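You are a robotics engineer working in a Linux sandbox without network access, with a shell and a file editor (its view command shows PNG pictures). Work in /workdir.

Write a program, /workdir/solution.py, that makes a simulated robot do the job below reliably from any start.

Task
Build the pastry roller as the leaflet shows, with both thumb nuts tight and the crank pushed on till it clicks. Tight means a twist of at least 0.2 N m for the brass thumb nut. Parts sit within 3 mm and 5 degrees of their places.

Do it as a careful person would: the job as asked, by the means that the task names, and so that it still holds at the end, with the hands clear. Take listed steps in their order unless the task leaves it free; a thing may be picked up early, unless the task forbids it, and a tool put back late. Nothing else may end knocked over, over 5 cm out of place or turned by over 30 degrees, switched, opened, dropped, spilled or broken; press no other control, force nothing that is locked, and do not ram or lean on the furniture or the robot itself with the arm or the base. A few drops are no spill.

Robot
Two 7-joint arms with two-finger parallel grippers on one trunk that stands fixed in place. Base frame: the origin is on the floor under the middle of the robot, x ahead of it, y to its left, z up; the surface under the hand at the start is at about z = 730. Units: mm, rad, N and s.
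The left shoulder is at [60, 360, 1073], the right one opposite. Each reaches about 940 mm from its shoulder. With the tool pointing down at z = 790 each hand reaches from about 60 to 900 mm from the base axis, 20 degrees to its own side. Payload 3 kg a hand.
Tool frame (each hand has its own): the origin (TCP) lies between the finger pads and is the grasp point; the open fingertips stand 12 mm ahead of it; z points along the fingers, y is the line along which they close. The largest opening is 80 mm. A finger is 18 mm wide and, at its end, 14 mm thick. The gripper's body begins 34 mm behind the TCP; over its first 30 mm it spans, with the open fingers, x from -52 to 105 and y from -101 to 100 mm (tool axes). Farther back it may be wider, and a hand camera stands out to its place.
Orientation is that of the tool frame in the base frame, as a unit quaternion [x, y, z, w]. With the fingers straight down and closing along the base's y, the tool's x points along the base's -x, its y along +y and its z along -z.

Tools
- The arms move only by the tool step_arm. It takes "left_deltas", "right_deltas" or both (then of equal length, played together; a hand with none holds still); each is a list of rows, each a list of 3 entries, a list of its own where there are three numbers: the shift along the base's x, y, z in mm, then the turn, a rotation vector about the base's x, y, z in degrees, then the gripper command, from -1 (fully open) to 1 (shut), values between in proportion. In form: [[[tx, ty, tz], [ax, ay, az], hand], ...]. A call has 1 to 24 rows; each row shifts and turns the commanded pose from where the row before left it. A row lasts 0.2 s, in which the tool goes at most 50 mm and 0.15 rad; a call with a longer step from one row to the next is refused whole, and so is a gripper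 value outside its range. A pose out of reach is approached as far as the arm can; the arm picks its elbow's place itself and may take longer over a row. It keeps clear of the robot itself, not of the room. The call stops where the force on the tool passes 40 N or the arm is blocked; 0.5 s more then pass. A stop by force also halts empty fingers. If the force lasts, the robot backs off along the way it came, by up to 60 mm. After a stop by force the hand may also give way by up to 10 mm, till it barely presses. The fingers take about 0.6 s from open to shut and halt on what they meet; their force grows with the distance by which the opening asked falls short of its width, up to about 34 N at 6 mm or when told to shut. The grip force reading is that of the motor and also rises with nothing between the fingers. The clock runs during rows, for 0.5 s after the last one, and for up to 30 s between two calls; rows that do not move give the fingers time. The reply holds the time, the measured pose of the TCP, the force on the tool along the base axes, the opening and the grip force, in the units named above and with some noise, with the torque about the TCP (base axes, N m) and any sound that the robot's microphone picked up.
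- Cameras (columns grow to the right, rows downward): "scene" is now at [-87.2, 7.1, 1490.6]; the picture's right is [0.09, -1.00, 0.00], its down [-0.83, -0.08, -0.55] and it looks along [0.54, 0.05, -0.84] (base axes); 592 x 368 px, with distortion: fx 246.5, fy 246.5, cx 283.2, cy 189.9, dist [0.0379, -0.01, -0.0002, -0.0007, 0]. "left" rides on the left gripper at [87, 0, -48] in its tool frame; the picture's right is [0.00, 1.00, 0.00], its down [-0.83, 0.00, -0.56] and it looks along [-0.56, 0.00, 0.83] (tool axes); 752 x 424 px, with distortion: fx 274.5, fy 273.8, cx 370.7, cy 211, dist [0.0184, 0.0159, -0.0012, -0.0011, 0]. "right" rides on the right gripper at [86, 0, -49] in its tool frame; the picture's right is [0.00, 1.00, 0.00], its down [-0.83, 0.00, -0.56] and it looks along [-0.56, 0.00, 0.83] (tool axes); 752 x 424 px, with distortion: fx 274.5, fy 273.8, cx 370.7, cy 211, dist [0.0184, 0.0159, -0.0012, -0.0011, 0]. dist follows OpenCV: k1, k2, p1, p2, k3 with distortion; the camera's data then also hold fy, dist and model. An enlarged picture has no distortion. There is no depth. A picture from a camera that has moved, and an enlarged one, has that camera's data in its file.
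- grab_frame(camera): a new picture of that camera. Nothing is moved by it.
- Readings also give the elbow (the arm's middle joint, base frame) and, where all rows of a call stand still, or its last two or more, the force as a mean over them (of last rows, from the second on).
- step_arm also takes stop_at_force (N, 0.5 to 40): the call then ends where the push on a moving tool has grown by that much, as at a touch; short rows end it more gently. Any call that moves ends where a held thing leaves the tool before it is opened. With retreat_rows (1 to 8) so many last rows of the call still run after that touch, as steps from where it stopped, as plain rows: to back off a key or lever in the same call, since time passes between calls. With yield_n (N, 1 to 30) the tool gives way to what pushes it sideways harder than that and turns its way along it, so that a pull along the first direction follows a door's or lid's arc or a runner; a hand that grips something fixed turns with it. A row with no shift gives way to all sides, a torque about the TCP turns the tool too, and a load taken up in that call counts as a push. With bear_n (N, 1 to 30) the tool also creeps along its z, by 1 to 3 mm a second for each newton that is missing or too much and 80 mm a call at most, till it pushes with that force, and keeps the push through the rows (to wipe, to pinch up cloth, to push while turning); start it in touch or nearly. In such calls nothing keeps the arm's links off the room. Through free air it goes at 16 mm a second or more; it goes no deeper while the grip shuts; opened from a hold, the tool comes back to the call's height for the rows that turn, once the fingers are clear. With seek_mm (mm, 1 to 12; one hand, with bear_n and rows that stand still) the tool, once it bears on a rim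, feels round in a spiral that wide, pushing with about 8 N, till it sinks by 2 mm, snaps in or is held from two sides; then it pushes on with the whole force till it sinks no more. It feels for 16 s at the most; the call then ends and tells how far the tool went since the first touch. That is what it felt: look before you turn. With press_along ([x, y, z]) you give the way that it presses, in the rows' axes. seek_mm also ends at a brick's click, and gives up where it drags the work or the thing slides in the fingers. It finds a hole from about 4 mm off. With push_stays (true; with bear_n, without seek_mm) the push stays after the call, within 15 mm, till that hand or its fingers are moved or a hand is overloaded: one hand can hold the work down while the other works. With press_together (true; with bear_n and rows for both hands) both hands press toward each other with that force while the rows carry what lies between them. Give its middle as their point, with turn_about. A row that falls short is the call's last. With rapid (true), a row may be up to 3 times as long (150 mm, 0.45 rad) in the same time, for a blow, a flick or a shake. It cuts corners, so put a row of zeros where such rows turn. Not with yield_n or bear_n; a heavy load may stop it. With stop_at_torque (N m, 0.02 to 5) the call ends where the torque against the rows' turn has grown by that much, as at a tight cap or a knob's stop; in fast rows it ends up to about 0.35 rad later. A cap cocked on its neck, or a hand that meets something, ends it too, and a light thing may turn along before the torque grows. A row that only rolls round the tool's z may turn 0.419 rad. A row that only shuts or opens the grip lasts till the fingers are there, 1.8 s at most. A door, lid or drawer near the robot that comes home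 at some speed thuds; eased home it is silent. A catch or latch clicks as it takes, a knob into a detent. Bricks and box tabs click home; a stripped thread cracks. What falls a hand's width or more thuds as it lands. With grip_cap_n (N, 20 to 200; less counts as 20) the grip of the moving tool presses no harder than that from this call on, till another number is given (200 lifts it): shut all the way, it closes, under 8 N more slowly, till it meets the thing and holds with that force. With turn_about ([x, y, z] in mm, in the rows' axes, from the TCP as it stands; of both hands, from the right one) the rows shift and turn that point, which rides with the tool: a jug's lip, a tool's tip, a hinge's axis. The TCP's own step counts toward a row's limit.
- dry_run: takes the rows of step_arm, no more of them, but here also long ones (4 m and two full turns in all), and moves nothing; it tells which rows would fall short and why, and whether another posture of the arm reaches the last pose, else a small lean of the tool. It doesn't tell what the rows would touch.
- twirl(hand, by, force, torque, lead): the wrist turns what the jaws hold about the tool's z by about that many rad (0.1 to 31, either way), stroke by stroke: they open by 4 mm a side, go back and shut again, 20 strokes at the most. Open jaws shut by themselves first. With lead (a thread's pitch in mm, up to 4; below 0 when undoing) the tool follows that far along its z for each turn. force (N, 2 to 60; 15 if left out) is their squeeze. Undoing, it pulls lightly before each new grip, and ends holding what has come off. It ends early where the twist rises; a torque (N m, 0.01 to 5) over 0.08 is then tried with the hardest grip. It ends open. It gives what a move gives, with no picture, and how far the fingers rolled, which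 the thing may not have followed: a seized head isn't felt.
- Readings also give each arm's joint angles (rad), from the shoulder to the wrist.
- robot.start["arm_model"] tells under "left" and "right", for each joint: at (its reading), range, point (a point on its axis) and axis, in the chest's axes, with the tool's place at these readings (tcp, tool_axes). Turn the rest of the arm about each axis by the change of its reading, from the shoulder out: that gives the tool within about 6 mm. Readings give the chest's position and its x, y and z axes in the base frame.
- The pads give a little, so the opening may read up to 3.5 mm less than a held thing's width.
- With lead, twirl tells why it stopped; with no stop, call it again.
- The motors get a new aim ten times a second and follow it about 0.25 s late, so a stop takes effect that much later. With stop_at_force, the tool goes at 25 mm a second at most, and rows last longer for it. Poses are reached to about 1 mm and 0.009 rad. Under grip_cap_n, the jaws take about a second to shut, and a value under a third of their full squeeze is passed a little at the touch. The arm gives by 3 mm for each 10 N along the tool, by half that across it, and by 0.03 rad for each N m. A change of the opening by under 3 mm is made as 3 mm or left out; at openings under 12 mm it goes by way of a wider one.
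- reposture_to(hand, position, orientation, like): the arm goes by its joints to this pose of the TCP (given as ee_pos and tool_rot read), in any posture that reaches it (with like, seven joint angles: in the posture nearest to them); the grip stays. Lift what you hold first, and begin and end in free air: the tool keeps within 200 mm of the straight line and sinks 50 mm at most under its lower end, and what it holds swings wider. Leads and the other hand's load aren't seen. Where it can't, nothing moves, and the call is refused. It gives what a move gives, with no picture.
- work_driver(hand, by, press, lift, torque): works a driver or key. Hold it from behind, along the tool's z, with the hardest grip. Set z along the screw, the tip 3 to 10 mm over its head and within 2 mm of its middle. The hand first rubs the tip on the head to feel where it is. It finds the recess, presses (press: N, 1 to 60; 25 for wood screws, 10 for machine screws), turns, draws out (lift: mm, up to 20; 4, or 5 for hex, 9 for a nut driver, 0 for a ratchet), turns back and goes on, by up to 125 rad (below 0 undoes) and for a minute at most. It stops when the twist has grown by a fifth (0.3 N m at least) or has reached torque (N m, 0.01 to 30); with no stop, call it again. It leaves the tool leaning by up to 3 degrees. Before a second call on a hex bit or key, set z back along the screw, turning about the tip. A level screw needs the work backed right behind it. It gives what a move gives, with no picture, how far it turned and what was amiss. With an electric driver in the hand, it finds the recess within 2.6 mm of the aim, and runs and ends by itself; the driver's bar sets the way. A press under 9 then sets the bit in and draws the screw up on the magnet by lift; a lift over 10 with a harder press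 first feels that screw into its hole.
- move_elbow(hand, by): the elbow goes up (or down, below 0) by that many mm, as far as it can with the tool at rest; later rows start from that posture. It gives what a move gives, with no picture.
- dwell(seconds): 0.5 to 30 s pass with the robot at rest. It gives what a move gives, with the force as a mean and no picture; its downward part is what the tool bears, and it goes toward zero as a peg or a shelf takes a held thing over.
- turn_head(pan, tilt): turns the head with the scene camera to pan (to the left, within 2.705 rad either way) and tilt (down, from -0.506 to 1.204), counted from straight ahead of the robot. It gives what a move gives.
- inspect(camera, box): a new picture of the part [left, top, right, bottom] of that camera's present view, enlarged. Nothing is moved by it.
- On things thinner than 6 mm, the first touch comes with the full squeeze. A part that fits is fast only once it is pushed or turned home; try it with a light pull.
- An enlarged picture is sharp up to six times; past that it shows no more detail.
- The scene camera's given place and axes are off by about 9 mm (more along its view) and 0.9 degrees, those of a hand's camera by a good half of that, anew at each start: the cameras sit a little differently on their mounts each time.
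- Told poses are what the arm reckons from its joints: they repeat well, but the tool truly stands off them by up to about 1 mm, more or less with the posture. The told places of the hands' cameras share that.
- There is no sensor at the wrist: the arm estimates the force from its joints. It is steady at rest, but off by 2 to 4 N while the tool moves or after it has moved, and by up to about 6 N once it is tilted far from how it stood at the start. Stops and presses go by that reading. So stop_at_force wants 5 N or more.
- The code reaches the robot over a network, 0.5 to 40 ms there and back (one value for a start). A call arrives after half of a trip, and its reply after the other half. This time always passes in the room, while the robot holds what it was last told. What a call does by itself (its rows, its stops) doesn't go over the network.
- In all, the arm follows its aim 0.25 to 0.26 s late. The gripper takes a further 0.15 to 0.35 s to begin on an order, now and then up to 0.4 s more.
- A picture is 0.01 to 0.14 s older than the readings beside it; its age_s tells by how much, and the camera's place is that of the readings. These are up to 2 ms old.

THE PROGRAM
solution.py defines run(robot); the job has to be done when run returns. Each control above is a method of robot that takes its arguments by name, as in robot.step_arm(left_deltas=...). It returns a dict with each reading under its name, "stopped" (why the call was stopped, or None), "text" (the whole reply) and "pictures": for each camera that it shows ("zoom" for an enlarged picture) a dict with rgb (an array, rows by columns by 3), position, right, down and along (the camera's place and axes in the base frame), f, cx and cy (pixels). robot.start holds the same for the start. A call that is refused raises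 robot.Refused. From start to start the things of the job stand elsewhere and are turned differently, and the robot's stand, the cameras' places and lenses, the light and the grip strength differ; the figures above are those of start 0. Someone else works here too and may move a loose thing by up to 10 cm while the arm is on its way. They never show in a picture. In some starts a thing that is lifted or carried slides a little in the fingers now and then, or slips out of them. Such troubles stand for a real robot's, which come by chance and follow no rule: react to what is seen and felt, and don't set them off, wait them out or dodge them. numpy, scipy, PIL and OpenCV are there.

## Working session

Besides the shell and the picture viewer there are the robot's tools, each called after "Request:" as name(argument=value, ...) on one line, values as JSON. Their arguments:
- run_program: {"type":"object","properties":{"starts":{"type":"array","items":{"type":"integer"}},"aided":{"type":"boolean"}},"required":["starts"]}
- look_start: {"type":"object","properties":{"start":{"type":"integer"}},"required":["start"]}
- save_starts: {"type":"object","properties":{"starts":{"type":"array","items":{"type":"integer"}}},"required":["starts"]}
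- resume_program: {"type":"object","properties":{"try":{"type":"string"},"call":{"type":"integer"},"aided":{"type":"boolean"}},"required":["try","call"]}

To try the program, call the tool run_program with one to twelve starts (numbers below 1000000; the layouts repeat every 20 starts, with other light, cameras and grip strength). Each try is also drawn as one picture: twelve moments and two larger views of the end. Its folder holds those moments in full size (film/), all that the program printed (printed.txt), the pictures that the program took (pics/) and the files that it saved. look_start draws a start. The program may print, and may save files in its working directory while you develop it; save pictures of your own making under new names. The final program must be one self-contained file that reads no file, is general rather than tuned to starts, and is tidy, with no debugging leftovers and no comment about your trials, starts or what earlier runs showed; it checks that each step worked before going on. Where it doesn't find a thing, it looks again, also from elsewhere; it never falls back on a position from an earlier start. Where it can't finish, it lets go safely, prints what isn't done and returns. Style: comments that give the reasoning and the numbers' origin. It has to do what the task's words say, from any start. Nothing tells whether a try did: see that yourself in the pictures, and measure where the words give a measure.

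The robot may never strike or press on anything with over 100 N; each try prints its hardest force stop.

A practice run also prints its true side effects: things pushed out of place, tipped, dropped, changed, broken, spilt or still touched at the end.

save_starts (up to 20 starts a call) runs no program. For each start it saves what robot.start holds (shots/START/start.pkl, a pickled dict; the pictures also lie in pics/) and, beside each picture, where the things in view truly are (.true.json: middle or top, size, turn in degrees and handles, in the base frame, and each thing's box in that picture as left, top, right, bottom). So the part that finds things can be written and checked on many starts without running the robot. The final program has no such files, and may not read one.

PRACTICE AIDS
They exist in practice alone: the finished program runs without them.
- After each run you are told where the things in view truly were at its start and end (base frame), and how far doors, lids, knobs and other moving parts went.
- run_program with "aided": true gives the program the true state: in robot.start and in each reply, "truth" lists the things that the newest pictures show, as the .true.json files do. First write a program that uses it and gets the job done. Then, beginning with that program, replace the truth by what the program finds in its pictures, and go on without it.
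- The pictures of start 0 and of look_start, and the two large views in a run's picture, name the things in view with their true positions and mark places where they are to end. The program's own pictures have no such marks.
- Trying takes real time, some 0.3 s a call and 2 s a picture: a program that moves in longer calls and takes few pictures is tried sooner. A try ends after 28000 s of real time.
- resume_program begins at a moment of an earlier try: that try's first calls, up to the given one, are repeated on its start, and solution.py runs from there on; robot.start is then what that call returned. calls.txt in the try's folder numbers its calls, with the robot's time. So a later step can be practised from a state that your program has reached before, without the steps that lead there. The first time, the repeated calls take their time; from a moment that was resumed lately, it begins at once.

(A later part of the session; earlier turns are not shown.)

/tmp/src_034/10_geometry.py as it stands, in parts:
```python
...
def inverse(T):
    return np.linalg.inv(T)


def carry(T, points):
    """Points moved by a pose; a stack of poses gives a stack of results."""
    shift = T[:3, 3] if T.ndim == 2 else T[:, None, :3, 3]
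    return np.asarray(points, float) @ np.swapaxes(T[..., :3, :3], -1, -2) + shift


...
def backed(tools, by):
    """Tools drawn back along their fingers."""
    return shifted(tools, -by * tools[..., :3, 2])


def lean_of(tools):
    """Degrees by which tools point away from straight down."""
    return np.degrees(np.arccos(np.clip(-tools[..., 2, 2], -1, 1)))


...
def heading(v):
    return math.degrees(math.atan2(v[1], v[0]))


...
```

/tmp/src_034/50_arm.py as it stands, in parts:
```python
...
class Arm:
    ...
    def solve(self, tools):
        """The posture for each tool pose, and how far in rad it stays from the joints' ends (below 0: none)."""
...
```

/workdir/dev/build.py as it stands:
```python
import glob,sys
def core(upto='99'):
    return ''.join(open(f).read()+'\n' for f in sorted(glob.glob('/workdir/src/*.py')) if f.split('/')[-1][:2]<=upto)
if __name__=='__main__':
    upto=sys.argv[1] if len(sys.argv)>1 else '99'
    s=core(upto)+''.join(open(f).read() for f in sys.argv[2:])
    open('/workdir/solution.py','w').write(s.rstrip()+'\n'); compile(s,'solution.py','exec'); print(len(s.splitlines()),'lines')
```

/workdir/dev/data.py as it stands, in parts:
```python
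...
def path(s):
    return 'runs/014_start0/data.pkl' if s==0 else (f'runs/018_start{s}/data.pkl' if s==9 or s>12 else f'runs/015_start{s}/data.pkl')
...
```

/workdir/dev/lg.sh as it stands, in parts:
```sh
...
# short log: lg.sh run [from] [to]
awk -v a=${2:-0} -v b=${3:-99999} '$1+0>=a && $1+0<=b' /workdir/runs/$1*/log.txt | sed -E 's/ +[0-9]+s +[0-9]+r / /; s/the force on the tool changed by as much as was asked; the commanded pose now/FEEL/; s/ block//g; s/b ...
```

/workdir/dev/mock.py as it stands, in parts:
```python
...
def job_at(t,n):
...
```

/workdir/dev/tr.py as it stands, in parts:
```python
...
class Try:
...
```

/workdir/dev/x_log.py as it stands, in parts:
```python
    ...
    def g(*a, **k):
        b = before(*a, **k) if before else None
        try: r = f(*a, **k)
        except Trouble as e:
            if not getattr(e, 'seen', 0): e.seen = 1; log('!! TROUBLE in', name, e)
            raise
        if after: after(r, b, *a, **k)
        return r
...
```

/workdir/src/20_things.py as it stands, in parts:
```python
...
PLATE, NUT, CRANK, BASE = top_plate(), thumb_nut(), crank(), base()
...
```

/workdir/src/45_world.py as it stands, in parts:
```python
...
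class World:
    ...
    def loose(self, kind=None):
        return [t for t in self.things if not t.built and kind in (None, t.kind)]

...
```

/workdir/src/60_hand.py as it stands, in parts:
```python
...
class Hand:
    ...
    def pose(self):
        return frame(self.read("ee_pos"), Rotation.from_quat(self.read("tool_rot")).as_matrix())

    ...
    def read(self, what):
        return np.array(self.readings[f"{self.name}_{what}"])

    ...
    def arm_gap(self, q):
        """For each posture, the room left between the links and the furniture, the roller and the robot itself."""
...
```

```bash
cd /workdir; grep -n -i -E "thumb|survey|SLIP|SHUT|TROUBLE" runs/035_start129/log.txt | cut -c1-260 | head -50
```

```text
4:  74    89s   209r survey wooden [761 312 759]; steel  [671 312 758]; top pl [548  38 738]; crank [ 545 -257  749]; bronze [ 564 -206  752]; bronze [ 822 -261  751] tilt 15; white  [ 500 -120  759] tilt 180; white  [780 -38 760]; black  [ 722 -366  750] tilt
5:  74    89s   215r SHUT IN top plate [548.3  37.9 738.2]
13:  94   148s   274r SHUT IN white spacer block [780.5 -37.9 759.7]
21: 115   186s   323r SHUT IN black cover block [677.5 -71.9 751.7]
76: 271   442s   667r    * SLIP reposture_to right white spacer block from [ 498.1 -121.7  919.4] at [ 530.7 -102.   924.2] w 0.0
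77: 271   442s   667r !! TROUBLE in seat the white spacer block has slipped out
80: 317   501s   742r survey steel  [671 312 758]; top pl [ 702 -200  738]; crank [ 543 -256  750]; white  [ 526 -109  759]; black  [ 722 -367  750] tilt 17; black  [ 585 -101  751]; thumb  [ 489 -297  748]; thumb  [ 837 -334  743] tilt 90
132: 456   751s  1084r == ckpt thumb nut
133: 456   751s  1088r plan thumb nut [ 488.8 -296.7  748. ] right w 25.5 lean 0 cost 1.7 -> right thumb nut
134: 463   764s  1097r   locate thumb nut [ 488.4 -295.6  748. ] tilt 0 edges 0.77 [459, 463]
135: 463   764s  1101r plan thumb nut [ 488.4 -295.6  748. ] right w 25.5 lean 0 cost 1.7 -> right thumb nut
142: 482   793s  1140r   sought right thumb nut [7.3 0.4 0.7] edges 0.76 [482] 
143: 482   793s  1140r == ckpt thumb nut
144: 485   797s  1144r   sought right thumb nut [7.6 0.9 0.7] edges 0.83 [485] 
146: 489   866s  1354r   sought right thumb nut [3.8 0.2 0.4] edges 0.81 [489] 
148: 493   932s  1576r   sought right thumb nut [0.6 0.5 0.4] edges 0.82 [493] 
150: 497  1012s  1793r   sought right thumb nut [0.6 0.7 0.7] edges 0.82 [497] 
152: 501  1075s  1985r   sought right thumb nut [0.  0.5 0.6] edges 0.83 [501] 
154: 505  1145s  2198r   sought right thumb nut [0.6 0.6 0.6] edges 0.82 [505] 
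156: 509  1211s  2391r   sought right thumb nut [0.2 0.5 0.6] edges 0.83 [509] 
158: 513  1281s  2568r !! TROUBLE in tighten the right thumb nut doesn't get tight
159: 515  1285s  2570r == ckpt thumb nut
161: 538  1309s  2603r survey crank [ 545 -257  749]; thumb  [ 838 -340  743] tilt 90
162: 542  1327s  2614r   sought right thumb nut [-1.7  1.5  0.8] edges 0.80 [540, 542] 
163: 542  1327s  2614r == ckpt thumb nut
164: 545  1330s  2617r   sought right thumb nut [-1.4  1.8  0.4] edges 0.84 [545] 
166: 549  1396s  2792r   sought right thumb nut [-1.2  0.8  0.6] edges 0.84 [549] 
168: 553  1471s  3018r   sought right thumb nut [-1.1  1.   0.6] edges 0.84 [553] 
170: 557  1544s  3225r   sought right thumb nut [-1.1  0.7  0.6] edges 0.84 [557] 
172: 561  1620s  3435r   sought right thumb nut [-0.7  1.9  0.5] edges 0.84 [561] 
174: 565  1688s  3631r   sought right thumb nut [-0.1  1.   1.4] edges 0.81 [565] 
175: 566  1690s  3632r == ckpt thumb nut
177: 613  1750s  3699r survey crank [ 543 -256  750]; thumb  [ 837 -339  743] tilt 90
178: 613  1750s  3699r plan thumb nut [ 837.4 -339.4  742.9] right w 25.5 lean 0 cost 65.2 -> ASIDE
179: 620  1764s  3711r   locate thumb nut [ 836.1 -340.2  742.9] tilt 90 edges 0.66 [616, 620]
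180: 620  1764s  3711r plan thumb nut [ 836.1 -340.2  742.9] right w 25.5 lean 0 cost 65.2 -> ASIDE
182: 630  1779s  3728r plan thumb nut [ 496.1 -148.6  750.9] right w 25.5 lean 50 cost 40.7 -> ASIDE
183: 630  1779s  3729r plan thumb nut [496.2 -76.  750.9] right w 25.5 lean 30 cost 41.0 -> ASIDE
184: 630  1779s  3732r plan thumb nut [ 570.5 -148.7  750.9] right w 25.5 lean 30 cost 41.4 -> ASIDE
185: 630  1779s  3733r plan thumb nut [496.2  -3.4 750.9] left w 25.5 lean 50 cost 41.3 -> ASIDE
186: 630  1779s  3734r plan thumb nut [ 496.1 -148.6  750.9] right w 25.5 lean 60 cost 11.8 -> left thumb nut
188: 631  1789s  3748r    * SLIP reposture_to right thumb nut from [ 838.7 -341.4  794.2] at [ 835.2 -339.6  885.5] w 0.0
189: 631  1789s  3748r !! TROUBLE in lay_down the thumb nut has slipped out
190: 634  1795s  3753r == ckpt thumb nut
192: 657  1819s  3793r survey crank [ 545 -257  749]
193: 657  1819s  3793r !! TROUBLE in advance no thumb nut was found
194: 659  1840s  3809r == ckpt thumb nut
196: 705  1899s  3877r survey crank [ 543 -256  750]; thumb  [ 912 -310  741] tilt 180
197: 705  1899s  3878r plan thumb nut [ 911.9 -310.5  740.5] right w 25.5 lean 30 cost 74.7 -> ASIDE
198: 711  1913s  3892r   locate thumb nut [ 909.1 -311.1  743. ] tilt 90 edges 0.66 [707, 711]
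```

```bash
cd /workdir; for s in 126 127 128 130 131 132 133; do echo "== $s"; grep -E "sought crank|TROUBLE|SLIP|SHUT|ROUGH|CRASH" runs/035_start$s/log.txt | sed -E 's/ +[0-9]+s +[0-9]+r / /' | cut -c1-150; done
```

```text
== 126
  89    * SLIP reposture_to right bronze seat block from [ 585.9 -315.3  942.2] at [ 576.4 -202.6  936. ] w 0.0
  89 !! TROUBLE in seat the bronze seat block has slipped out
 606   sought crank [1.  0.3 0.4] edges 0.57 [606] hangs 4.0
 608   sought crank [1.  0.4 0.5] edges 0.57 [608] hangs 3.9
 621   sought crank [2.  0.9 0.3] edges 0.66 [621] hangs 4.1
 629   sought crank [1.9 0.7 0.4] edges 0.68 [629] hangs 1.9
== 127
 305 !! TROUBLE in examine the top plate isn't seen clearly where it was
 379 !! TROUBLE in examine the thumb nut isn't seen clearly where it was
 567   sought crank [2.1 0.6 0.5] edges 0.52 [567] hangs 154.1
 569   sought crank [1.7 0.7 0.2] edges 0.46 [569] hangs 154.0
 591   sought crank [0.6 0.6 0.9] edges 0.62 [591] hangs 4.8
 601   sought crank [0.7 0.7 0.9] edges 0.65 [601] hangs 4.2
 609   sought crank [1.  0.6 1. ] edges 0.67 [609] hangs 0.7
== 128
 484   sought crank [0.5 0.2 0.8] edges 0.64 [484] hangs 3.7
 486   sought crank [0.5 0.2 1.1] edges 0.63 [486] hangs 4.0
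 499   sought crank [0.  0.3 0.3] edges 0.65 [499] hangs 3.8
 507   sought crank [0.1 0.3 0.5] edges 0.66 [507] hangs 3.5
 515   sought crank [0.3 0.2 0.5] edges 0.65 [515] hangs 1.4
== 130
 382 !! TROUBLE in examine the thumb nut isn't seen clearly where it was
 491 !! TROUBLE in tighten the right thumb nut isn't seen on its rod
 600   sought crank [1.2 0.6 1.1] edges 0.63 [600] hangs 3.6
 602   sought crank [1.1 0.6 1.1] edges 0.62 [602] hangs 3.7
 614   sought crank [-0.4  0.8  0.4] edges 0.62 [614] hangs 3.5
 622   sought crank [-0.4  0.8  0.4] edges 0.64 [622] hangs 0.6
== 131
 390 !! TROUBLE in take the fingers didn't shut on the thumb nut as planned
 400 !! TROUBLE in examine the thumb nut isn't seen clearly where it was
 541   sought crank [0.4 0.4 0.8] edges 0.62 [541] hangs 4.4
 543   sought crank [0.2 0.4 0.7] edges 0.64 [543] hangs 4.3
 555   sought crank [-0.1  0.1  0.5] edges 0.58 [555] hangs 3.9
 563   sought crank [0.1 0.6 0.5] edges 0.59 [563] hangs 3.6
 571   sought crank [0.3 0.7 0.9] edges 0.60 [571] hangs 1.9
== 132
 508   sought crank [0.2 0.7 1.1] edges 0.50 [508] hangs 151.7
 510   sought crank [0.6 1.  0.8] edges 0.52 [510] hangs 151.4
 532   sought crank [0.  0.1 0.2] edges 0.62 [532] hangs 0.7
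== 133
 344 !! TROUBLE in take the thumb nut doesn't lie as it did
 461 !! TROUBLE in tighten the left thumb nut isn't seen on its rod
 577   sought crank [1.2 0.7 0.5] edges 0.49 [577] hangs 150.4
 579   sought crank [1.5 0.4 0.9] edges 0.56 [579] hangs 3.9
 591   sought crank [0.4 0.3 0.6] edges 0.56 [591] hangs 4.1
 599   sought crank [0.7 0.4 0.9] edges 0.56 [599] hangs 4.3
 607   sought crank [0.4 0.3 0.7] edges 0.56 [607] hangs 0.4
```

```bash
cd /workdir; sed -n '143,176p;186,225p' runs/035_start129/log.txt | sed -E 's/ +[0-9]+r / /' | cut -c1-220; grep -n -E "twirl" runs/035_start129/calls.txt | head -14 | cut -c1-260
```

```text
 482   793s == ckpt thumb nut
 485   797s   sought right thumb nut [7.6 0.9 0.7] edges 0.83 [485] 
 488   866s    twirl 18.675 [694.9 -12.3 875.8] [-1.6  0.3  0.7]
 489   866s   sought right thumb nut [3.8 0.2 0.4] edges 0.81 [489] 
 492   932s    twirl 15.533 [694.9 -12.3 872.4] [-0.6  0.  -0.4]
 493   932s   sought right thumb nut [0.6 0.5 0.4] edges 0.82 [493] 
 496  1012s    twirl 12.793 [695.1 -12.2 873.2] [-1.3  0.2 -1.1]
 497  1012s   sought right thumb nut [0.6 0.7 0.7] edges 0.82 [497] 
 500  1075s    twirl 15.533 [695.5 -13.  872.8] [-1.2 -0.5 -0.3]
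 501  1075s   sought right thumb nut [0.  0.5 0.6] edges 0.83 [501] 
 504  1145s    twirl 9.669 [694.9 -13.1 872.2] [-0.2 -0.4 -0.5]
 505  1145s   sought right thumb nut [0.6 0.6 0.6] edges 0.82 [505] 
 508  1211s    twirl 15.533 [695.1 -13.3 873.9] [-0.4 -0.9 -0.3]
 509  1211s   sought right thumb nut [0.2 0.5 0.6] edges 0.83 [509] 
 512  1280s    twirl 12.566 [694.8 -13.1 873.7] [-1.  -0.3  0. ]
 513  1281s !! TROUBLE in tighten the right thumb nut doesn't get tight
 515  1285s == ckpt thumb nut
 538  1309s   base [ 0.1 -0.4  1.4] [0.  0.4 0.3] edges 0.62
 538  1309s survey crank [ 545 -257  749]; thumb  [ 838 -340  743] tilt 90
 542  1327s   sought right thumb nut [-1.7  1.5  0.8] edges 0.80 [540, 542] 
 542  1327s == ckpt thumb nut
 545  1330s   sought right thumb nut [-1.4  1.8  0.4] edges 0.84 [545] 
 548  1396s    twirl 15.184 [694.8 -13.2 872. ] [-1.  -0.8 -0.4]
 549  1396s   sought right thumb nut [-1.2  0.8  0.6] edges 0.84 [549] 
 552  1471s    twirl 15.708 [695.  -13.  872.5] [-1.1 -1.   0.3]
 553  1471s   sought right thumb nut [-1.1  1.   0.6] edges 0.84 [553] 
 556  1544s    twirl 15.533 [694.2 -12.3 873. ] [-1.2 -1.4  0.2]
 557  1544s   sought right thumb nut [-1.1  0.7  0.6] edges 0.84 [557] 
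 560  1620s    twirl 11.973 [695.1 -11.9 872.8] [-0.7 -0.9 -0.2]
 561  1620s   sought right thumb nut [-0.7  1.9  0.5] edges 0.84 [561] 
 564  1688s    * twirl right the twist at the wrist rose to the torque asked for  [694.5 -12.5 872.9] [-0.3 -0.5  0.2] 10.908
 565  1688s   sought right thumb nut [-0.1  1.   1.4] edges 0.81 [565] 
 566  1690s == ckpt thumb nut
 613  1750s   base [ 0.2 -0.4 -1.3] [-0.   0.2 -0.3] edges 0.71
 630  1779s plan thumb nut [ 496.1 -148.6  750.9] right w 25.5 lean 60 cost 11.8 -> left thumb nut
 630  1779s   aside to [ 496.1 -148.6  750.9] up [1. 0. 0.]
 631  1789s    * SLIP reposture_to right thumb nut from [ 838.7 -341.4  794.2] at [ 835.2 -339.6  885.5] w 0.0
 631  1789s !! TROUBLE in lay_down the thumb nut has slipped out
 634  1795s == ckpt thumb nut
 657  1819s   base [-0.2  0.3  1.4] [ 0.2 -0.2 -0. ] edges 0.62
 657  1819s survey crank [ 545 -257  749]
 657  1819s !! TROUBLE in advance no thumb nut was found
 659  1840s == ckpt thumb nut
 705  1899s   base [ 0.4 -0.5 -1.5] [-0.1  0.1  0. ] edges 0.69
 705  1899s survey crank [ 543 -256  750]; thumb  [ 912 -310  741] tilt 180
 705  1899s plan thumb nut [ 911.9 -310.5  740.5] right w 25.5 lean 30 cost 74.7 -> ASIDE
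 711  1913s   locate thumb nut [ 909.1 -311.1  743. ] tilt 90 edges 0.66 [707, 711]
 711  1913s plan thumb nut [ 909.1 -311.1  743. ] right w 25.5 lean 30 cost 69.5 -> ASIDE
 720  1926s    * SLIP step_arm right thumb nut from [ 914.  -308.2  749.6] at [ 894.6 -316.2  785.3] w 0.0
 720  1926s !! TROUBLE in take the thumb nut has slipped out
 723  1931s == ckpt thumb nut
 746  1960s   base [-0.4  0.4  1.3] [ 0.1 -0.1 -0. ] edges 0.64
 746  1960s survey crank [ 545 -257  749]
 746  1960s !! TROUBLE in advance no thumb nut was found
 748  1994s == ckpt thumb nut
 793  2052s   base [ 0.2 -0.8 -1.3] [-0.1  0.1  0. ] edges 0.71
 793  2052s survey crank [ 544 -256  750]; thumb  [ 905 -214  740] tilt 180
 793  2052s plan thumb nut [ 904.6 -213.9  740.2] right w 25.5 lean 50 cost 75.7 -> ASIDE
 799  2066s   locate thumb nut [ 901.  -213.5  742.9] tilt 90 edges 0.63 [795, 799]
 799  2066s !! TROUBLE in plan no hand can get at the thumb nut
 801  2072s == ckpt thumb nut
 801  2072s !! TROUBLE in plan no hand can get at the thumb nut
 808  2080s   locate thumb nut [ 900.1 -213.8  743.2] tilt 90 edges 0.65 [804, 808]
 808  2080s !! TROUBLE in plan no hand can get at the thumb nut
 811  2087s == ckpt thumb nut
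 811  2087s !! TROUBLE in plan no hand can get at the thumb nut
 818  2096s   locate thumb nut [ 900.4 -214.5  743.9] tilt 90 edges 0.59 [814, 818]
 818  2096s !! TROUBLE in plan no hand can get at the thumb nut
 820  2102s == ckpt thumb nut
 820  2102s !! TROUBLE in plan no hand can get at the thumb nut
 827  2112s   locate thumb nut [ 900.  -213.8  743.4] tilt 90 edges 0.64 [823, 827]
 827  2112s !! TROUBLE in plan no hand can get at the thumb nut
 830  2119s == ckpt thumb nut
 830  2119s !! TROUBLE in plan no hand can get at the thumb nut
488:488 865.6 s twirl
492:492 931.6 s twirl
496:496 1011.6 s twirl
500:500 1075.0 s twirl
504:504 1144.6 s twirl
508:508 1211.1 s twirl
512:512 1280.2 s twirl
548:548 1396.4 s twirl
552:552 1470.6 s twirl
556:556 1543.9 s twirl
560:560 1620.2 s twirl
564:564 1688.1 s twirl
```

```bash
cd /workdir; sed -n '181p' runs/035_start129/log.txt; grep -E "^ *(62[0-9]|63[01]|71[1-9]|720) " runs/035_start129/calls.txt | cut -c1-200; for d in runs/034_* runs/035_*; do echo -n "${d: -3}: "; grep -E "twirl|sought (left|right) thumb" $d/log.txt | sed -E 's/.*\* twirl.*asked for.* ([0-9.]+)$/T\1|/; s/.* twirl ([0-9.]+) .*/r\1/; s/.*sought (l|r).* nut \[ *(-?[0-9.]+).*/(\2)/' | tr '\n' ' '; echo; done | sed -E 's/([0-9]+)\.[0-9]{2,3}/\1/g'
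```

```text
 630  1779s  3726r   taken w 24.5 look edges 0.76 
620 1763.9 s inspect
621 1766.2 s step_arm
622 1767.3 s reposture_to
623 1769.4 s reposture_to
624 1771.5 s reposture_to
625 1772.6 s reposture_to
626 1772.6 s inspect
627 1773.3 s step_arm
628 1776.2 s step_arm
629 1777.5 s step_arm
630 1779.2 s step_arm
631 1788.8 s reposture_to
711 1913.2 s inspect
712 1915.9 s step_arm
713 1916.8 s reposture_to
714 1918.3 s reposture_to
715 1919.7 s reposture_to
716 1919.7 s inspect
717 1920.4 s step_arm
718 1923.3 s step_arm
719 1924.4 s step_arm
720 1926.1 s step_arm
119: (7.1) (6.6) r18 (3.4) r15 (0.3) r10 (-0.8) r14 (-0.3) T10| (-0.8) (7.3) (7.2) r18.5 (3.6) r15 (0.7) T4| (0.3) 
120: (7.7) (7.6) r19 (3.5) r15 (0.4) T7| (0.2) (7.3) (7.2) r18 (4.4) r15 (1.2) T10| (-0.2) 
121: (7.5) (6.5) r18 (3.2) r15 (-0.) T11| (-0.9) (7.2) (7.9) r18 (4.7) r16 (1.4) T11| (0.2) 
122: (6.9) (7.3) r18 (4.2) r16 (0.7) r15 (0.2) r8 (0.3) r11 (-0.2) T0| (-0.1) (7.6) (7.5) r18 (4.6) r15 (1.2) T4| (0.4) 
123: (7.1) (7.1) r18 (3.9) r15 (1.) T5| (0.1) (7.2) (7.6) r18 (4.1) r15 (1.2) T3| (0.5) 
124: (7.2) (7.8) r18 (4.4) r15 (1.4) T5| (1.1) (5.9) (7.3) r18 (4.) r15 (0.6) T3| (0.2) 
125: (8.6) (7.7) r18 (4.9) r15 (1.4) T10| (0.7) (6.6) (7.1) r18 (3.8) r15 (0.7) T4| (-0.4) 
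134: (6.8) (7.) r18.5 (3.9) r15 (0.5) T3| (-0.2) (7.3) (7.4) r18 (3.9) r15 (0.9) r5 (0.1) T4| (0.3) 
126: (6.7) (6.5) r18 (3.8) r15 (0.5) T2| (-0.3) (7.4) (7.5) r19 (3.5) r15 (0.4) T4| (-0.4) 
127: (7.3) (7.2) r18 (4.4) r15 (1.4) T4| (0.7) (7.2) (8.2) r18.5 (3.6) r16 (0.5) T3| (0.1) 
128: (7.7) (7.3) r19 (4.2) r15 (0.9) r15 (0.3) r9 (0.2) r13 (0.) T4| (0.2) (7.1) (7.1) r19 (4.) r15 (0.7) T2| (0.2) 
129: (7.3) (7.6) r18 (3.8) r15 (0.6) r12 (0.6) r15 (0.) r9 (0.6) r15 (0.2) r12 (-1.7) (-1.4) r15 (-1.2) r15 (-1.1) r15 (-1.1) r11 (-0.7) T10| (-0.1) 
130: (8.1) (7.7) r19 (3.4) r15 (0.4) T3| (-0.1) (8.1) (5.7) r18 (3.9) (3.8) (3.6) r18 (-1.) T4| (-0.2) 
131: (8.) (8.) r18 (5.2) r15 (1.9) T3| (0.7) (7.) (6.7) r18.5 (3.8) r15 (0.9) T11| (0.) 
132: (7.) (7.2) r18 (4.4) r15 (1.1) T2| (0.5) (7.6) (8.3) r18 (4.1) r16 (1.2) T3| (0.9) 
133: (7.4) (6.9) r18 (3.5) r15 (0.7) T5| (-0.3) (6.9) (7.8) r19 (4.5) (3.9) (3.3) r18 (0.) r7 (0.) T9| (0.1) 
```

```bash
cd /workdir; export OMP_NUM_THREADS=1; python - <<'E'
import sys; sys.path.insert(0,'/workdir/dev')
exec(open('/workdir/dev/tr.py').read().split("if __name__")[0])
t=Try('035_start129'); print([n for n in sorted(t.V) if 614<n<632 or 706<n<722 or 794<n<800])
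E
python dev/tr.py 035_start129 616 620 626 707 711 716 795 799 2>&1 | tail -3
```

```text
[616, 620, 626, 707, 711, 716, 795, 799]
```

View /tmp/a.png

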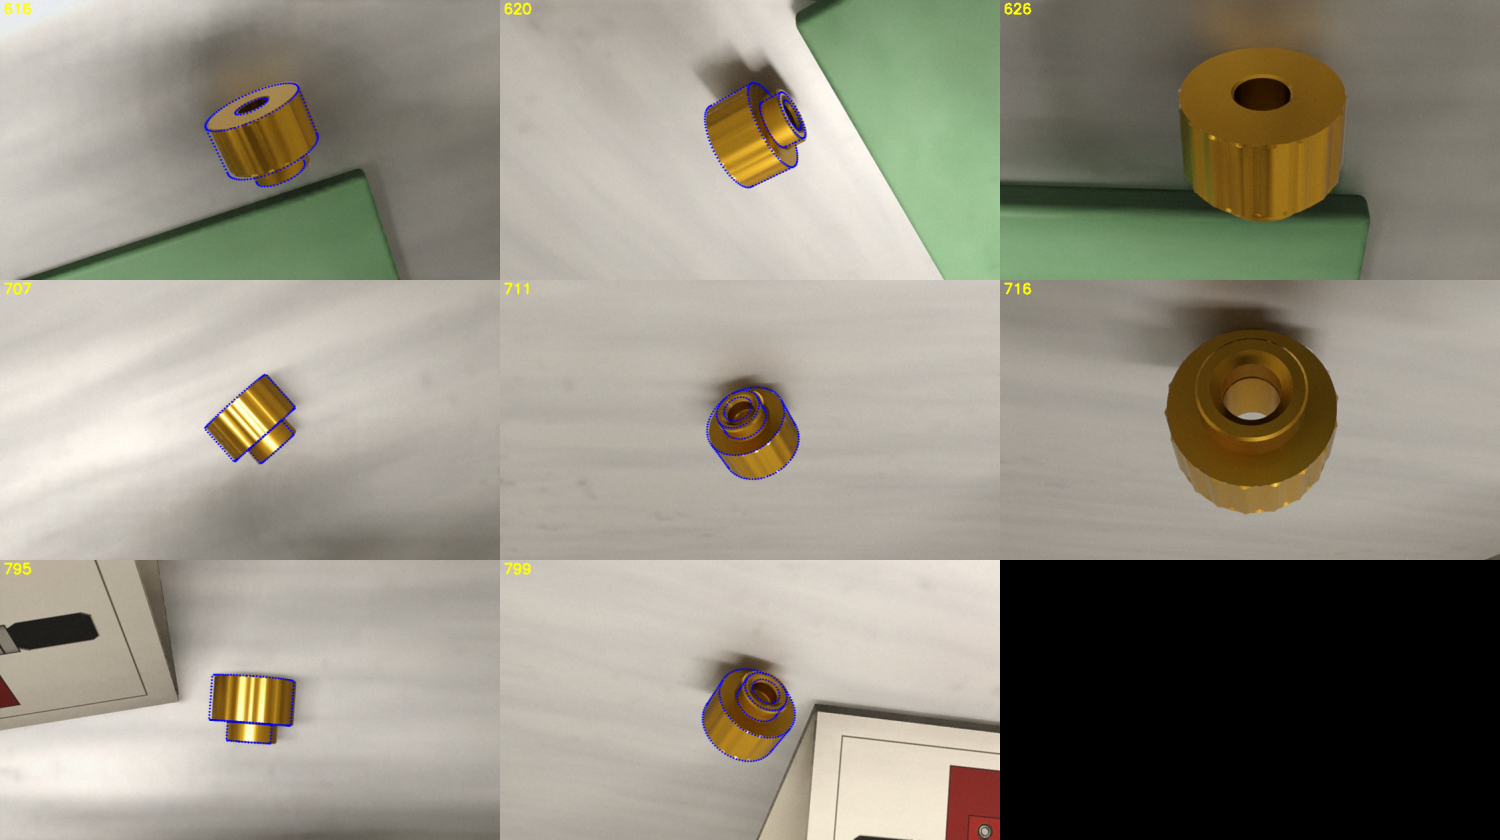

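```bash
cd /workdir; for f in runs/*/log.txt; do awk -v n=$(basename $(dirname $f)) '/ plan /{p=$0} /taken/{t=$0; pp=p} /\* SLIP/{print n, $0, "<<", pp}' $f; done | sed -E 's/ +[0-9]+s +[0-9]+r / /g; s/ +/ /g; s/\[ /[/g; s/\* SLIP//; s/<< [0-9]+ plan [a-z ]+/<< /; s/ block//g; s/_start/_/' | cut -c1-175 | tail -45; echo; echo nut-on-side takes; for f in runs/*/log.txt; do awk -v n=$(basename $(dirname $f)) '/locate thumb nut.*tilt (8|9)[0-9] /{s=1} /plan thumb/{if(s==1){p=$0; s=2}} /locate/{if($0!~/thumb nut.*tilt (8|9)[0-9] /) s=0} /taken/{if(s==2){s=3}} /laid|SLIP|slide_in|TROUBLE/{if(s>=2){print n,p,"=>",$0; s=0}}' $f; done | sed -E 's/ +[0-9]+s +[0-9]+r / /g; s/ +/ /g; s/\[ /[/g; s/_start/_/; s/plan thumb nut//' | cut -c1-150
```

```text
026_48 316  reposture_to right top plate from [314.9 187.7 907. ] at [386.9 57.6 913.2] w 0.0 << [315.7 187.3 738.1] right w 13 lean 0 cost 0.7 -> top plate
026_48 713  reposture_to right crank from [524.3 -287.7 798.2] at [524.3 -288.2 898.6] w 0.0 << [518.6 -272. 749.3] right w 22 lean 15 cost 1.9 -> crank
026_48 766  step_arm right crank from [494.3 -248.7 755.2] at [495. -256.9 787.4] w 0.0 << [518.6 -272. 749.3] right w 22 lean 15 cost 1.9 -> crank
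026_48 973  reposture_to right crank from [475.3 -113.2 929.8] at [486.6 -148.8 972.4] w 0.0 << [517.9 -270.9 748.5] right w 22 lean 15 cost 2.2 -> crank
026_49 89  reposture_to right bronze seat from [563.3 -207. 906. ] at [608.9 -151.6 913. ] w 0.0 << [563.7 -207.3 751.8] right w 18 lean 0 cost 0.7 -> right bronze seat
026_49 534  reposture_to left thumb nut from [496.5 -149.7 902.2] at [616.3 26.9 904.9] w 0.0 << [496.2 -149.2 748.6] left w 25.5 lean 0 cost 1.1 -> left thumb nut
026_64 86  reposture_to right bronze seat from [543.5 -9.4 806.4] at [542.4 -9.7 907.1] w 0.0 << [543.8 -8.5 751.4] right w 18 lean 0 cost 0.8 -> left bronze seat
027_66 337  reposture_to right thumb nut from [503.2 -312.5 801.9] at [503.3 -312.4 801.8] w 0.0 << [503.2 -312.7 747.6] right w 25.5 lean 0 cost 1.0 -> left thumb nut
027_66 433  reposture_to left thumb nut from [352.6 -218.3 802.9] at [353.3 -219.4 895.9] w 0.0 << [352.7 -218.2 748.9] left w 25.5 lean 0 cost 1.0 -> right thumb nut
027_66 537  step_arm right thumb nut from [523.4 -297.3 755.3] at [541.4 -283.2 794.4] w 0.0 << [353.7 -221.4 748.7] left w 25.5 lean 0 cost 1.0 -> right thumb nut
027_66 603  step_arm right thumb nut from [446.1 -199.6 757. ] at [445.8 -199.8 786.1] w 0.0 << [508.2 -313. 751.1] right w 25.5 lean 30 cost 5.6 -> ASIDE
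027_67 612  reposture_to right crank from [477.3 -338.8 898.5] at [433.5 -176.2 926.9] w 0.0 << [471.1 -321.8 749.1] right w 22 lean 15 cost 2.0 -> crank
027_71 343  reposture_to right thumb nut from [756.9 -362.8 902.9] at [743. -278.9 905.2] w 0.0 << [757.6 -363.3 747.9] right w 25.5 lean 0 cost 1.2 -> right thumb nut
027_71 407  reposture_to right thumb nut from [435. -312.9 802.3] at [439.4 -313.5 850.2] w 0.0 << [434.9 -313.3 747.7] right w 25.5 lean 0 cost 1.2 -> right thumb nut
027_71 621  reposture_to right thumb nut from [494.8 -172. 901. ] at [494.6 -173.6 919.6] w 0.0 << [494.6 -173.7 747.8] right w 25.5 lean 0 cost 2.1 -> ASIDE
027_75 276  reposture_to right black cover from [569.3 -253.9 805.4] at [569.9 -253.8 905.8] w 0.0 << [569.4 -254.9 750.9] right w 18 lean 0 cost 0.7 -> right black cover
030_67 93  reposture_to right bronze seat from [516.6 -448.5 906.2] at [533.7 -194.3 912.9] w 0.0 << [517.8 -449.9 751.8] right w 18 lean 0 cost 0.7 -> left bronze seat
030_67 151  step_arm right bronze seat from [392.4 -360.7 761.7] at [391.9 -360.9 798.6] w 0.0 << [517.8 -449.9 751.8] right w 18 lean 0 cost 0.7 -> left bronze seat
030_67 323  step_arm right bronze seat from [525.6 -225. 756.3] at [525.5 -224.2 801.7] w 39.5 << [526.6 -226.2 746.8] right w 58 lean 0 cost 2.8 -> ASIDE
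030_67 403  step_arm right bronze seat from [527.2 -225.6 787.7] at [526.9 -225.8 786.9] w 47.5 << [526.7 -226.2 746.7] right w 58 lean 0 cost 2.8 -> ASIDE
031_100 175  step_arm right white spacer from [288.9 102.3 775.4] at [289.3 102.4 815.6] w 0.0 << [511.3 312.2 758.5] left w 40 lean 0 cost 2.9 -> wooden roller
031_102 89  reposture_to right bronze seat from [637.6 -222.7 807.4] at [638.2 -223.4 908.2] w 0.0 << [637.2 -222.8 752. ] right w 18 lean 0 cost 1.2 -> right bronze seat
031_105 172  reposture_to right white spacer from [653.8 -292.8 919.2] at [626.8 -191. 920.3] w 0.0 << [654.6 -292.4 758.8] right w 18 lean 0 cost 1.0 -> right white spacer
031_105 230  reposture_to right white spacer from [627.5 -110.9 820.8] at [628.1 -109.8 917.2] w 0.0 << [627.8 -110.8 758.8] right w 18 lean 0 cost 1.5 -> right white spacer
031_105 559  reposture_to right thumb nut from [513.4 -406.5 793.4] at [518.4 -407.5 868. ] w 0.0 << [514.2 -406.4 740. ] right w 25.5 lean 0 cost 2.5 -> left thumb nut
032_212 98  step_arm right bronze seat from [423.8 126.8 901.8] at [426.4 128. 872.7] w 0.0 << [457.3 -245. 752.2] right w 18 lean 0 cost 1.3 -> left bronze seat
034_122 264  reposture_to right black cover from [549.8 -271.6 928.8] at [551.5 -190.7 922.2] w 0.0 << [488.8 -450.9 743.1] right w 18 lean 0 cost 1.7 -> right black cover
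034_124 92  reposture_to right bronze seat from [545.7 -9.4 806.3] at [545.5 -7.6 903.6] w 0.0 << [545.4 -9.6 752.2] right w 18 lean 0 cost 1.3 -> left bronze seat
035_126 89  reposture_to right bronze seat from [585.9 -315.3 942.2] at [576.4 -202.6 936. ] w 0.0 << [578.4 -315.5 749.6] right w 18 lean 12 cost 1.8 -> left bronze seat
035_129 271  reposture_to right white spacer from [498.1 -121.7 919.4] at [530.7 -102. 924.2] w 0.0 << [499.5 -120.2 758.8] right w 18 lean 0 cost 1.1 -> right white spacer
035_129 631  reposture_to right thumb nut from [838.7 -341.4 794.2] at [835.2 -339.6 885.5] w 0.0 << [836.1 -340.2 742.9] right w 25.5 lean 0 cost 65.2 -> ASIDE
035_129 720  step_arm right thumb nut from [914. -308.2 749.6] at [894.6 -316.2 785.3] w 0.0 << [836.1 -340.2 742.9] right w 25.5 lean 0 cost 65.2 -> ASIDE

nut-on-side takes
026_49 475  [836. -340.7 742.5] right w 25.5 lean 0 cost 2.7 -> ASIDE => 490 laid [495.5 -148. 750.9]
026_49 496  [497.2 -146.4 750.3] right w 25.5 lean 50 cost 6.7 -> ASIDE => 512 laid [496.4 -149. 748. ]
026_50 384  [356.4 -170.8 743.1] left w 25.5 lean 30 cost 4.3 -> ASIDE => 401 laid [495. -149. 748.]
026_58 385  [634.5 -341.8 742.9] right w 25.5 lean 30 cost 4.1 -> ASIDE => 402 laid [494.6 -172.7 748. ]
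027_66 527  [518.7 -300.6 750.6] right w 25.5 lean 30 cost 4.8 -> ASIDE => 537 * SLIP step_arm right thumb nut from [523.4 -297.3 755.3] at [541.4 -28
027_66 568  [508.2 -313. 751.1] right w 25.5 lean 30 cost 5.6 -> ASIDE => 585 laid [444.1 -199. 748. ]
030_49 383  [835.9 -340.4 742.2] right w 25.5 lean 0 cost 2.6 -> ASIDE => 399 laid [496. -148.7 750.9]
030_49 405  [496.7 -147.3 750.8] right w 25.5 lean 30 cost 3.6 -> ASIDE => 422 laid [496. -148.5 748. ]
031_109 389  [836.4 -340.3 742.9] right w 25.5 lean 0 cost 65.2 -> ASIDE => 404 laid [496.4 -2.9 750.9]
031_109 410  [496.3 -1.7 750.9] right w 25.5 lean 50 cost 40.9 -> ASIDE => 427 laid [495.9 -148.1 748. ]
031_110 434  [357.6 -170.2 742.9] left w 25.5 lean 30 cost 41.7 -> ASIDE => 453 laid [495.6 -147.6 748. ]
035_129 620  [836.1 -340.2 742.9] right w 25.5 lean 0 cost 65.2 -> ASIDE => 631 * SLIP reposture_to right thumb nut from [838.7 -341.4 794.2] at [835.
035_129 711  [909.1 -311.1 743. ] right w 25.5 lean 30 cost 69.5 -> ASIDE => 720 * SLIP step_arm right thumb nut from [914. -308.2 749.6] at [894.6 -3
035_130 435  [358. -171. 742.9] left w 25.5 lean 30 cost 41.7 -> ASIDE => 452 laid [495.1 -149.4 748. ]
```

```bash
cd /workdir; cat dev/mock.py; cat dev/t_reach.py; cat dev/gen.py; cat src/50_arm.py
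```

```text
exec(open('/workdir/dev/tr.py').read().split("if __name__")[0])
class Mock:
    """Kinematic stand-in: moves happen at once, pictures are grey."""
    class Refused(Exception): pass
    def __init__(s,start): s.start=start; s.job=None; s.verbose=True
    def state(s,h,q):
        T=h.arm.forward(np.array(q)[None])[0][0]
        return {f'{h.name}_joint angles':list(q),f'{h.name}_ee_pos':T[:3,3],f'{h.name}_tool_rot':Rotation.from_matrix(T[:3,:3]).as_quat(),'stopped':None}
    def reposture_to(s,hand,position,orientation,like):
        h=getattr(s.job,hand); q=np.array(like)
        if s.verbose: print('  repost',hand,np.round(position),q.round(2),'armgap %.0f'%h.arm_gap(span(h.read('joint angles'),q,0.03)).min())
        return s.state(h,q)
    def inspect(s,camera,box):
        if s.verbose: print('  picture',camera)
        return dict(pictures=dict(zoom=s.start['pictures'][camera]))
def job_at(t,n):
    m=Mock(t.D['start']); j=Job(m); m.job=j; c=t.D['ck'][n]; w=j.world; K=PARTS+[BASE]; w.board,w.leaflet=c['board'],c['leaflet']
    for k,P,b,e in c['things']: x=Thing(K[k],P,b); x.examined=e; w.things.append(x)
    w.base=w.things[0]
    for g,cg in zip(j.groups,c['steps']):
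        for s,(d,i) in zip(g,cg): s.done,s.thing=d,None if i is None else w.things[i]
    for h,ch in zip(j.hands,c['hands']):
        h.mount[:]=ch['mount']; h.aim,h.opening=ch['aim'],ch['opening']; h.readings.update(m.state(h,h.arm.solve(h.aim[None])[0][0]))
    return j
def _step(s,left_deltas=None,right_deltas=None,**k):
    h=s.job.left if left_deltas else s.job.right; rows=left_deltas or right_deltas; T=h.pose
    for a,b,g in rows: T=nudged(T,np.r_[a,np.radians(b)])
    q=h.arm.follow(h.read('joint angles')[None],T[None])[0][0]
    if s.verbose: print('  step',h.name,T[:3,3].round(1),k)
    return {**s.state(h,q),f'{h.name}_width':max(40*(1-g),20 if h.held else 0)}
Mock.step_arm=_step
exec(open('/workdir/dev/gen.py').read())
mode=sys.argv[1]; seeds=eval(sys.argv[2]); stuck={}; rough={}; n={}; bad=[]; moved=[]; slow=0
def tally(d,k): d[k.name]=d.get(k.name,0)+1
for seed in seeds:
    rng=np.random.default_rng(seed); j=layout(rng); w=j.world; ok=True
    if mode=='start':
        for th in w.loose():
            if th.kind is not SEAT and gets_shut_in(j.hands,th):
                steps=j.todo(th.kind); way=plan(j.hands,[th],steps,True); h=way.hand; h.held,h.grip=th,inverse(way.grasp.pose); h.readings[h.name+'_width']=way.grasp.width-0.5; w.things.remove(th); was=th.place-w.base.place
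                pose,q=plan_aside(h,steps[0]); h.held=None; th.pose=laid_flat(th.kind,pose,w); w.things.append(th)
                moved.append(f"{seed} {th.kind.name[:5]} {was[:2].round().astype(int).tolist()}>{(th.place-w.base.place)[:2].round().astype(int).tolist()}"+'R'*int(way.cost>2*QUARTER))
    for kind in ORDER:
        build_to(j,kind); things=w.loose(kind)
        if mode=='fall': things=things[:1]; fall(j,things[0],rng)
        for th in things:
            tally(n,kind)
            if np.linalg.norm(th.place-w.base.place)<300 and not any(square_ways(h,th) for h in j.hands):
                t0=time.time(); r=[x for h in j.hands for x in rough_ways(h,th)]; slow=max(slow,time.time()-t0)
                tally(rough if r else stuck,kind)
                if not r: bad.append(f"{seed} {kind.name[:5]} {(th.place-w.base.place).round().astype(int).tolist()}")
print(mode,len(seeds),'stuck',stuck,'rough',rough,f'slowest {slow:.0f}s'); print('; '.join(bad[:40])); print('moved',len(moved),'; '.join(moved[:30]))
"""Random layouts like the twenty, and random places after a fall."""
exec(open('/workdir/dev/mock.py').read())
C=pickle.load(open('/workdir/dev/cal.pkl','rb'))
REL={}
for s in range(20):
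    for i,P in pickle.load(open(f'/workdir/dev/worlds/world{s}.pkl','rb')): REL.setdefault(PARTS[i],[]).append(shifted(P,-C[s,'right'][0][:3,3]*[1,1,0]))
SMALL=np.array([P[:3,3] for k in (SEAT,SPACER,COVER,NUT) for P in REL[k]])
START=pickle.load(open('/workdir/shots/0/start.pkl','rb'))
def room(w,th): return min(min(s.distance(carry(inverse(P),th.skin)).min(),th.kind.shape.distance(carry(inverse(th.pose)@P,s.skin)).min()) for s,P in w.solids(th))
def layout(rng):
    m=Mock(START); m.verbose=False; j=Job(m); m.job=j; w=j.world
    for h in j.hands: h.readings.update(m.state(h,h.home)); h.aim=h.pose
    b=np.array([rng.choice([425,425,425,475,475,525,525,575,625,675]),rng.choice([-43,7,57]),0.])
    w.base=Thing(BASE,frame(b+BOARD_TOP*Z),True); w.board=frame(b+(-30,-20,BOARD_TOP)); w.things=[w.base]
    w.leaflet=frame(b+(rng.uniform(242,281),rng.uniform(-105,70),BOARD_TOP+128),turn(Z,rng.uniform(-9,9))@LEAFLET_LEAN)@frame((0,0,-148.5))
    for k in (WOOD,STEEL,CRANK): w.things.append(Thing(k,shifted(REL[k][0],b)))
    for k in (PLATE,SEAT,SEAT,SPACER,SPACER,COVER,COVER,NUT,NUT):
        while True:
            p=(REL[k][rng.integers(20)][:3,3] if k is PLATE else SMALL[rng.integers(len(SMALL))])*[1,1,0]+np.r_[rng.normal(0,15,2),0]
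            if abs(p[0])<78 and abs(p[1])<115: continue
            p=p+b; th=Thing(k,frame(p,turn(Z,rng.uniform(0,360)))@k.rests[0][0]); th.pose[2,3]+=w.ground(th.skin).max()
            if w.inside_bench(p)>12 and w.off_leaflet(th.skin).min()>25 and room(w,th)>6 and all(np.linalg.norm((o.place-p)[:2])>57 for o in w.loose()): break
        w.things.append(th)
    return j
def build_to(j,kind,half=False):
    w=j.world
    for steps in j.groups:
        if steps[0].kind is kind: steps=steps[:half*(len(steps)-1)]
        for st in steps:
            if st.done: continue
            th=w.loose(st.kind)[0]; th.pose=w.base.pose@st.places[0]; th.built=True; st.done=True; st.thing=th
        if not steps or steps[0].kind is kind: return next(g for g in j.groups if g[0].kind is kind)
def fall(j,th,rng,upright=False):
    """Somewhere under the way from where it lay to the base."""
    w=j.world; k=th.kind; a=th.place.copy()
    while True:
        p=a+(w.base.place-a)*rng.uniform(0.2,1)+rng.normal(0,35,3); p[2]=0
        rest=k.rests[0 if upright else rng.integers(len(k.rests))][0]
        yaw=heading(th.pose[:3,0])+rng.normal(0,15) if k in (WOOD,STEEL) else rng.uniform(0,360)
        pose=frame(p,turn(Z,yaw))@rest; pose[2,3]+=w.level(p); t=Thing(k,pose); old=th.pose; th.pose=pose
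        if w.inside_bench(p)>12 and w.off_leaflet(th.skin).min()>3 and room(w,th)>-0.1 and (th.skin[:,2]-w.ground(th.skin)).min()>-0.5: return
        th.pose=old
ORDER=[SEAT,WOOD,SPACER,STEEL,COVER,PLATE,NUT,CRANK]

# ---------------------------------------------------------------- the arms' kinematics


class Arm:
    """Postures of one arm, worked out from the model that the robot tells.

    Of the many postures for a tool pose only one is used: that with joints 3 and 5 nearest to zero,
    which keeps the elbow upright and so away from the wall and the other arm.
    """

    STIFF = np.diag([0, 0, 1.0, 0, 1.0, 0, 0])
    # Balls around the links and their housings: foot, column, shoulder, upper arm, elbow, forearm (two),
    # wrist (two, side by side), last link (two) and hand.
    RADII = np.array([90, 70, 115, 80, 105, 80, 85, 62, 62, 60, 60, 105.0])

    def __init__(self, model, chest):
        self.at = np.array(model["at"])
        self.low, self.high = np.array(model["range"]).T
        self.points = carry(chest, model["point"])
        self.axes = unit(np.array(model["axis"]) @ chest[:3, :3].T)
        self.tool = chest @ frame(model["tcp"], Rotation.from_matrix(np.transpose(model["tool_axes"])).as_matrix())
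        self.shoulder = self.points[0]

    def forward(self, q):
        """For a stack of postures: the tool's poses, and a point and the direction of each joint's axis."""
        T, points, axes = np.tile(np.eye(4), (len(q), 1, 1)), [], []
        for point, axis, change in zip(self.points, self.axes, (q - self.at).T[..., None, None]):
            points.append(T[:, :3, :3] @ point + T[:, :3, 3])
            axes.append(T[:, :3, :3] @ axis)
            K = np.zeros((4, 4))
            K[:3] = np.column_stack([np.cross(np.eye(3), axis), np.cross(point, axis)])
            T = T @ (np.eye(4) + np.sin(change) * K + (1 - np.cos(change)) * (K @ K))
        return T @ self.tool, np.stack(points, 1), np.stack(axes, 1)

    def solve(self, tools):
        """The posture for each tool pose, and how far in rad it stays from the joints' ends (below 0: none)."""
        out = tools[:, :3, 3] - 207 * tools[:, :3, 2] - self.shoulder       # the wrist is 207 mm behind the TCP
        q = np.tile([0, 0.2, 0, 2.1, 0, 0.84, 0], (len(tools), 1))
        q[:, 0] = np.arctan2(out[:, 1], out[:, 0]) * np.sign(self.axes[0, 2])
        now, _, axes = self.forward(q)
        x = tools[:, :3, 0]
        q[:, 6] = np.arctan2((np.cross(now[:, :3, 0], x) * axes[:, 6]).sum(1), (now[:, :3, 0] * x).sum(1))
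        q, reached = self.approach(q, tools, self.STIFF)
        q[:, 6] = (q[:, 6] - self.low[6]) % (2 * np.pi) + self.low[6]
        return q, self.slack(q, reached)

    def follow(self, q, tools):
        """Where short straight moves take the joints: the robot then turns them as little as it can."""
        q, reached = self.approach(q, tools, np.zeros((7, 7)))
        return q, self.slack(q, reached)

    def slack(self, q, reached):
        return np.where(reached, np.minimum(q - self.low, self.high - q).min(1), -1.0)

    def approach(self, q, tools, stiff):
        for _ in range(30):
            now, points, axes = self.forward(q)
            # Lengths count in units of 300 mm, about a link, so that they weigh like the angles.
            miss = np.hstack([(tools - now)[:, :3, 3] / 300, rotvec(tools[:, :3, :3] @ now[:, :3, :3].transpose(0, 2, 1))])
            J = np.concatenate([np.cross(axes, now[:, None, :3, 3] - points) / 300, axes], 2)
            step = np.linalg.solve(J @ J.transpose(0, 2, 1) + 1e-4 * (stiff + np.eye(7)),
                                   J @ miss[..., None] - 1e-4 * (q @ stiff)[..., None])[..., 0]
            q = q + step / np.maximum(1, np.abs(step).max(1, keepdims=True) / 0.25)
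            if np.abs(step).max() < 1e-3:
                break
        return q, np.abs(miss).max(1) < 2e-3

    def balls(self, q):
        tools, points, axes = self.forward(q)
        shoulder, elbow, wrist = (points[:, k] for k in (0, 3, 5))
        tip, along = tools[:, :3, 3], tools[:, :3, 2]
        return np.stack([shoulder - 270 * Z, shoulder - 140 * Z, shoulder, (shoulder + elbow) / 2, elbow,
                         (2 * elbow + wrist) / 3, (elbow + 2 * wrist) / 3, wrist - 70 * axes[:, 5], wrist + 70 * axes[:, 5],
                         tip - 245 * along, tip - 155 * along, tip - 70 * along], 1)
```

```bash
cd /workdir; export OMP_NUM_THREADS=1; cat > /tmp/t3.py <<'E'
exec(open('/workdir/dev/mock.py').read())
t=Try('035_start129'); j=job_at(t,801); w=j.world; th=w.loose(NUT)[0]; h=j.right
print(th.pose,'\nleaflet',w.leaflet[:3,3],heading(w.leaflet[:3,0]),'local',carry(inverse(w.leaflet),th.place))
G=NUT.grasps; tools=th.pose@np.array([g.pose for g in G]); lean=lean_of(tools); ok=lean<62
print(len(G),ok.sum())
for spare in (16,8):
    gap=np.full(len(G),-99.); 
    for wd in (20,25.5):
        k=ok&(np.array([g.width for g in G])==wd); gap[k]=np.min([w.gap(backed(tools[k],d),wd+spare,th) for d in (45,20,0)],0)
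    print('gap>2',(gap>2).sum(),'gap>-6',(gap>-6).sum())
q,sl=h.arm.solve(tools[ok]); q2,sl2=h.arm.solve(backed(tools[ok],45)); ag=h.arm_gap(q)
for k,s,s2,a in zip(np.flatnonzero(ok),sl,sl2,ag):
    if s>0 and gap[k]>-8: print(G[k].width,G[k].cost,'lean %.0f'%lean[k],'z',tools[k][:3,2],'gap %.1f slack %.2f %.2f arm %.0f'%(gap[k],s,s2,a))
E
python /tmp/t3.py | head -60; python dev/tr.py 035_start129 795r >/dev/null
```

```text
[[   0.     -0.07    1.    900.99]
 [  -0.     -1.     -0.07 -213.49]
 [   1.      0.     -0.    742.9 ]
 [   0.      0.      0.      1.  ]] 
leaflet [870.06  14.71 736.41] 8.780972686860151 local [  -6.98 -230.26    2.37]
1932 390
gap>2 13 gap>-6 16
gap>2 13 gap>-6 16
```

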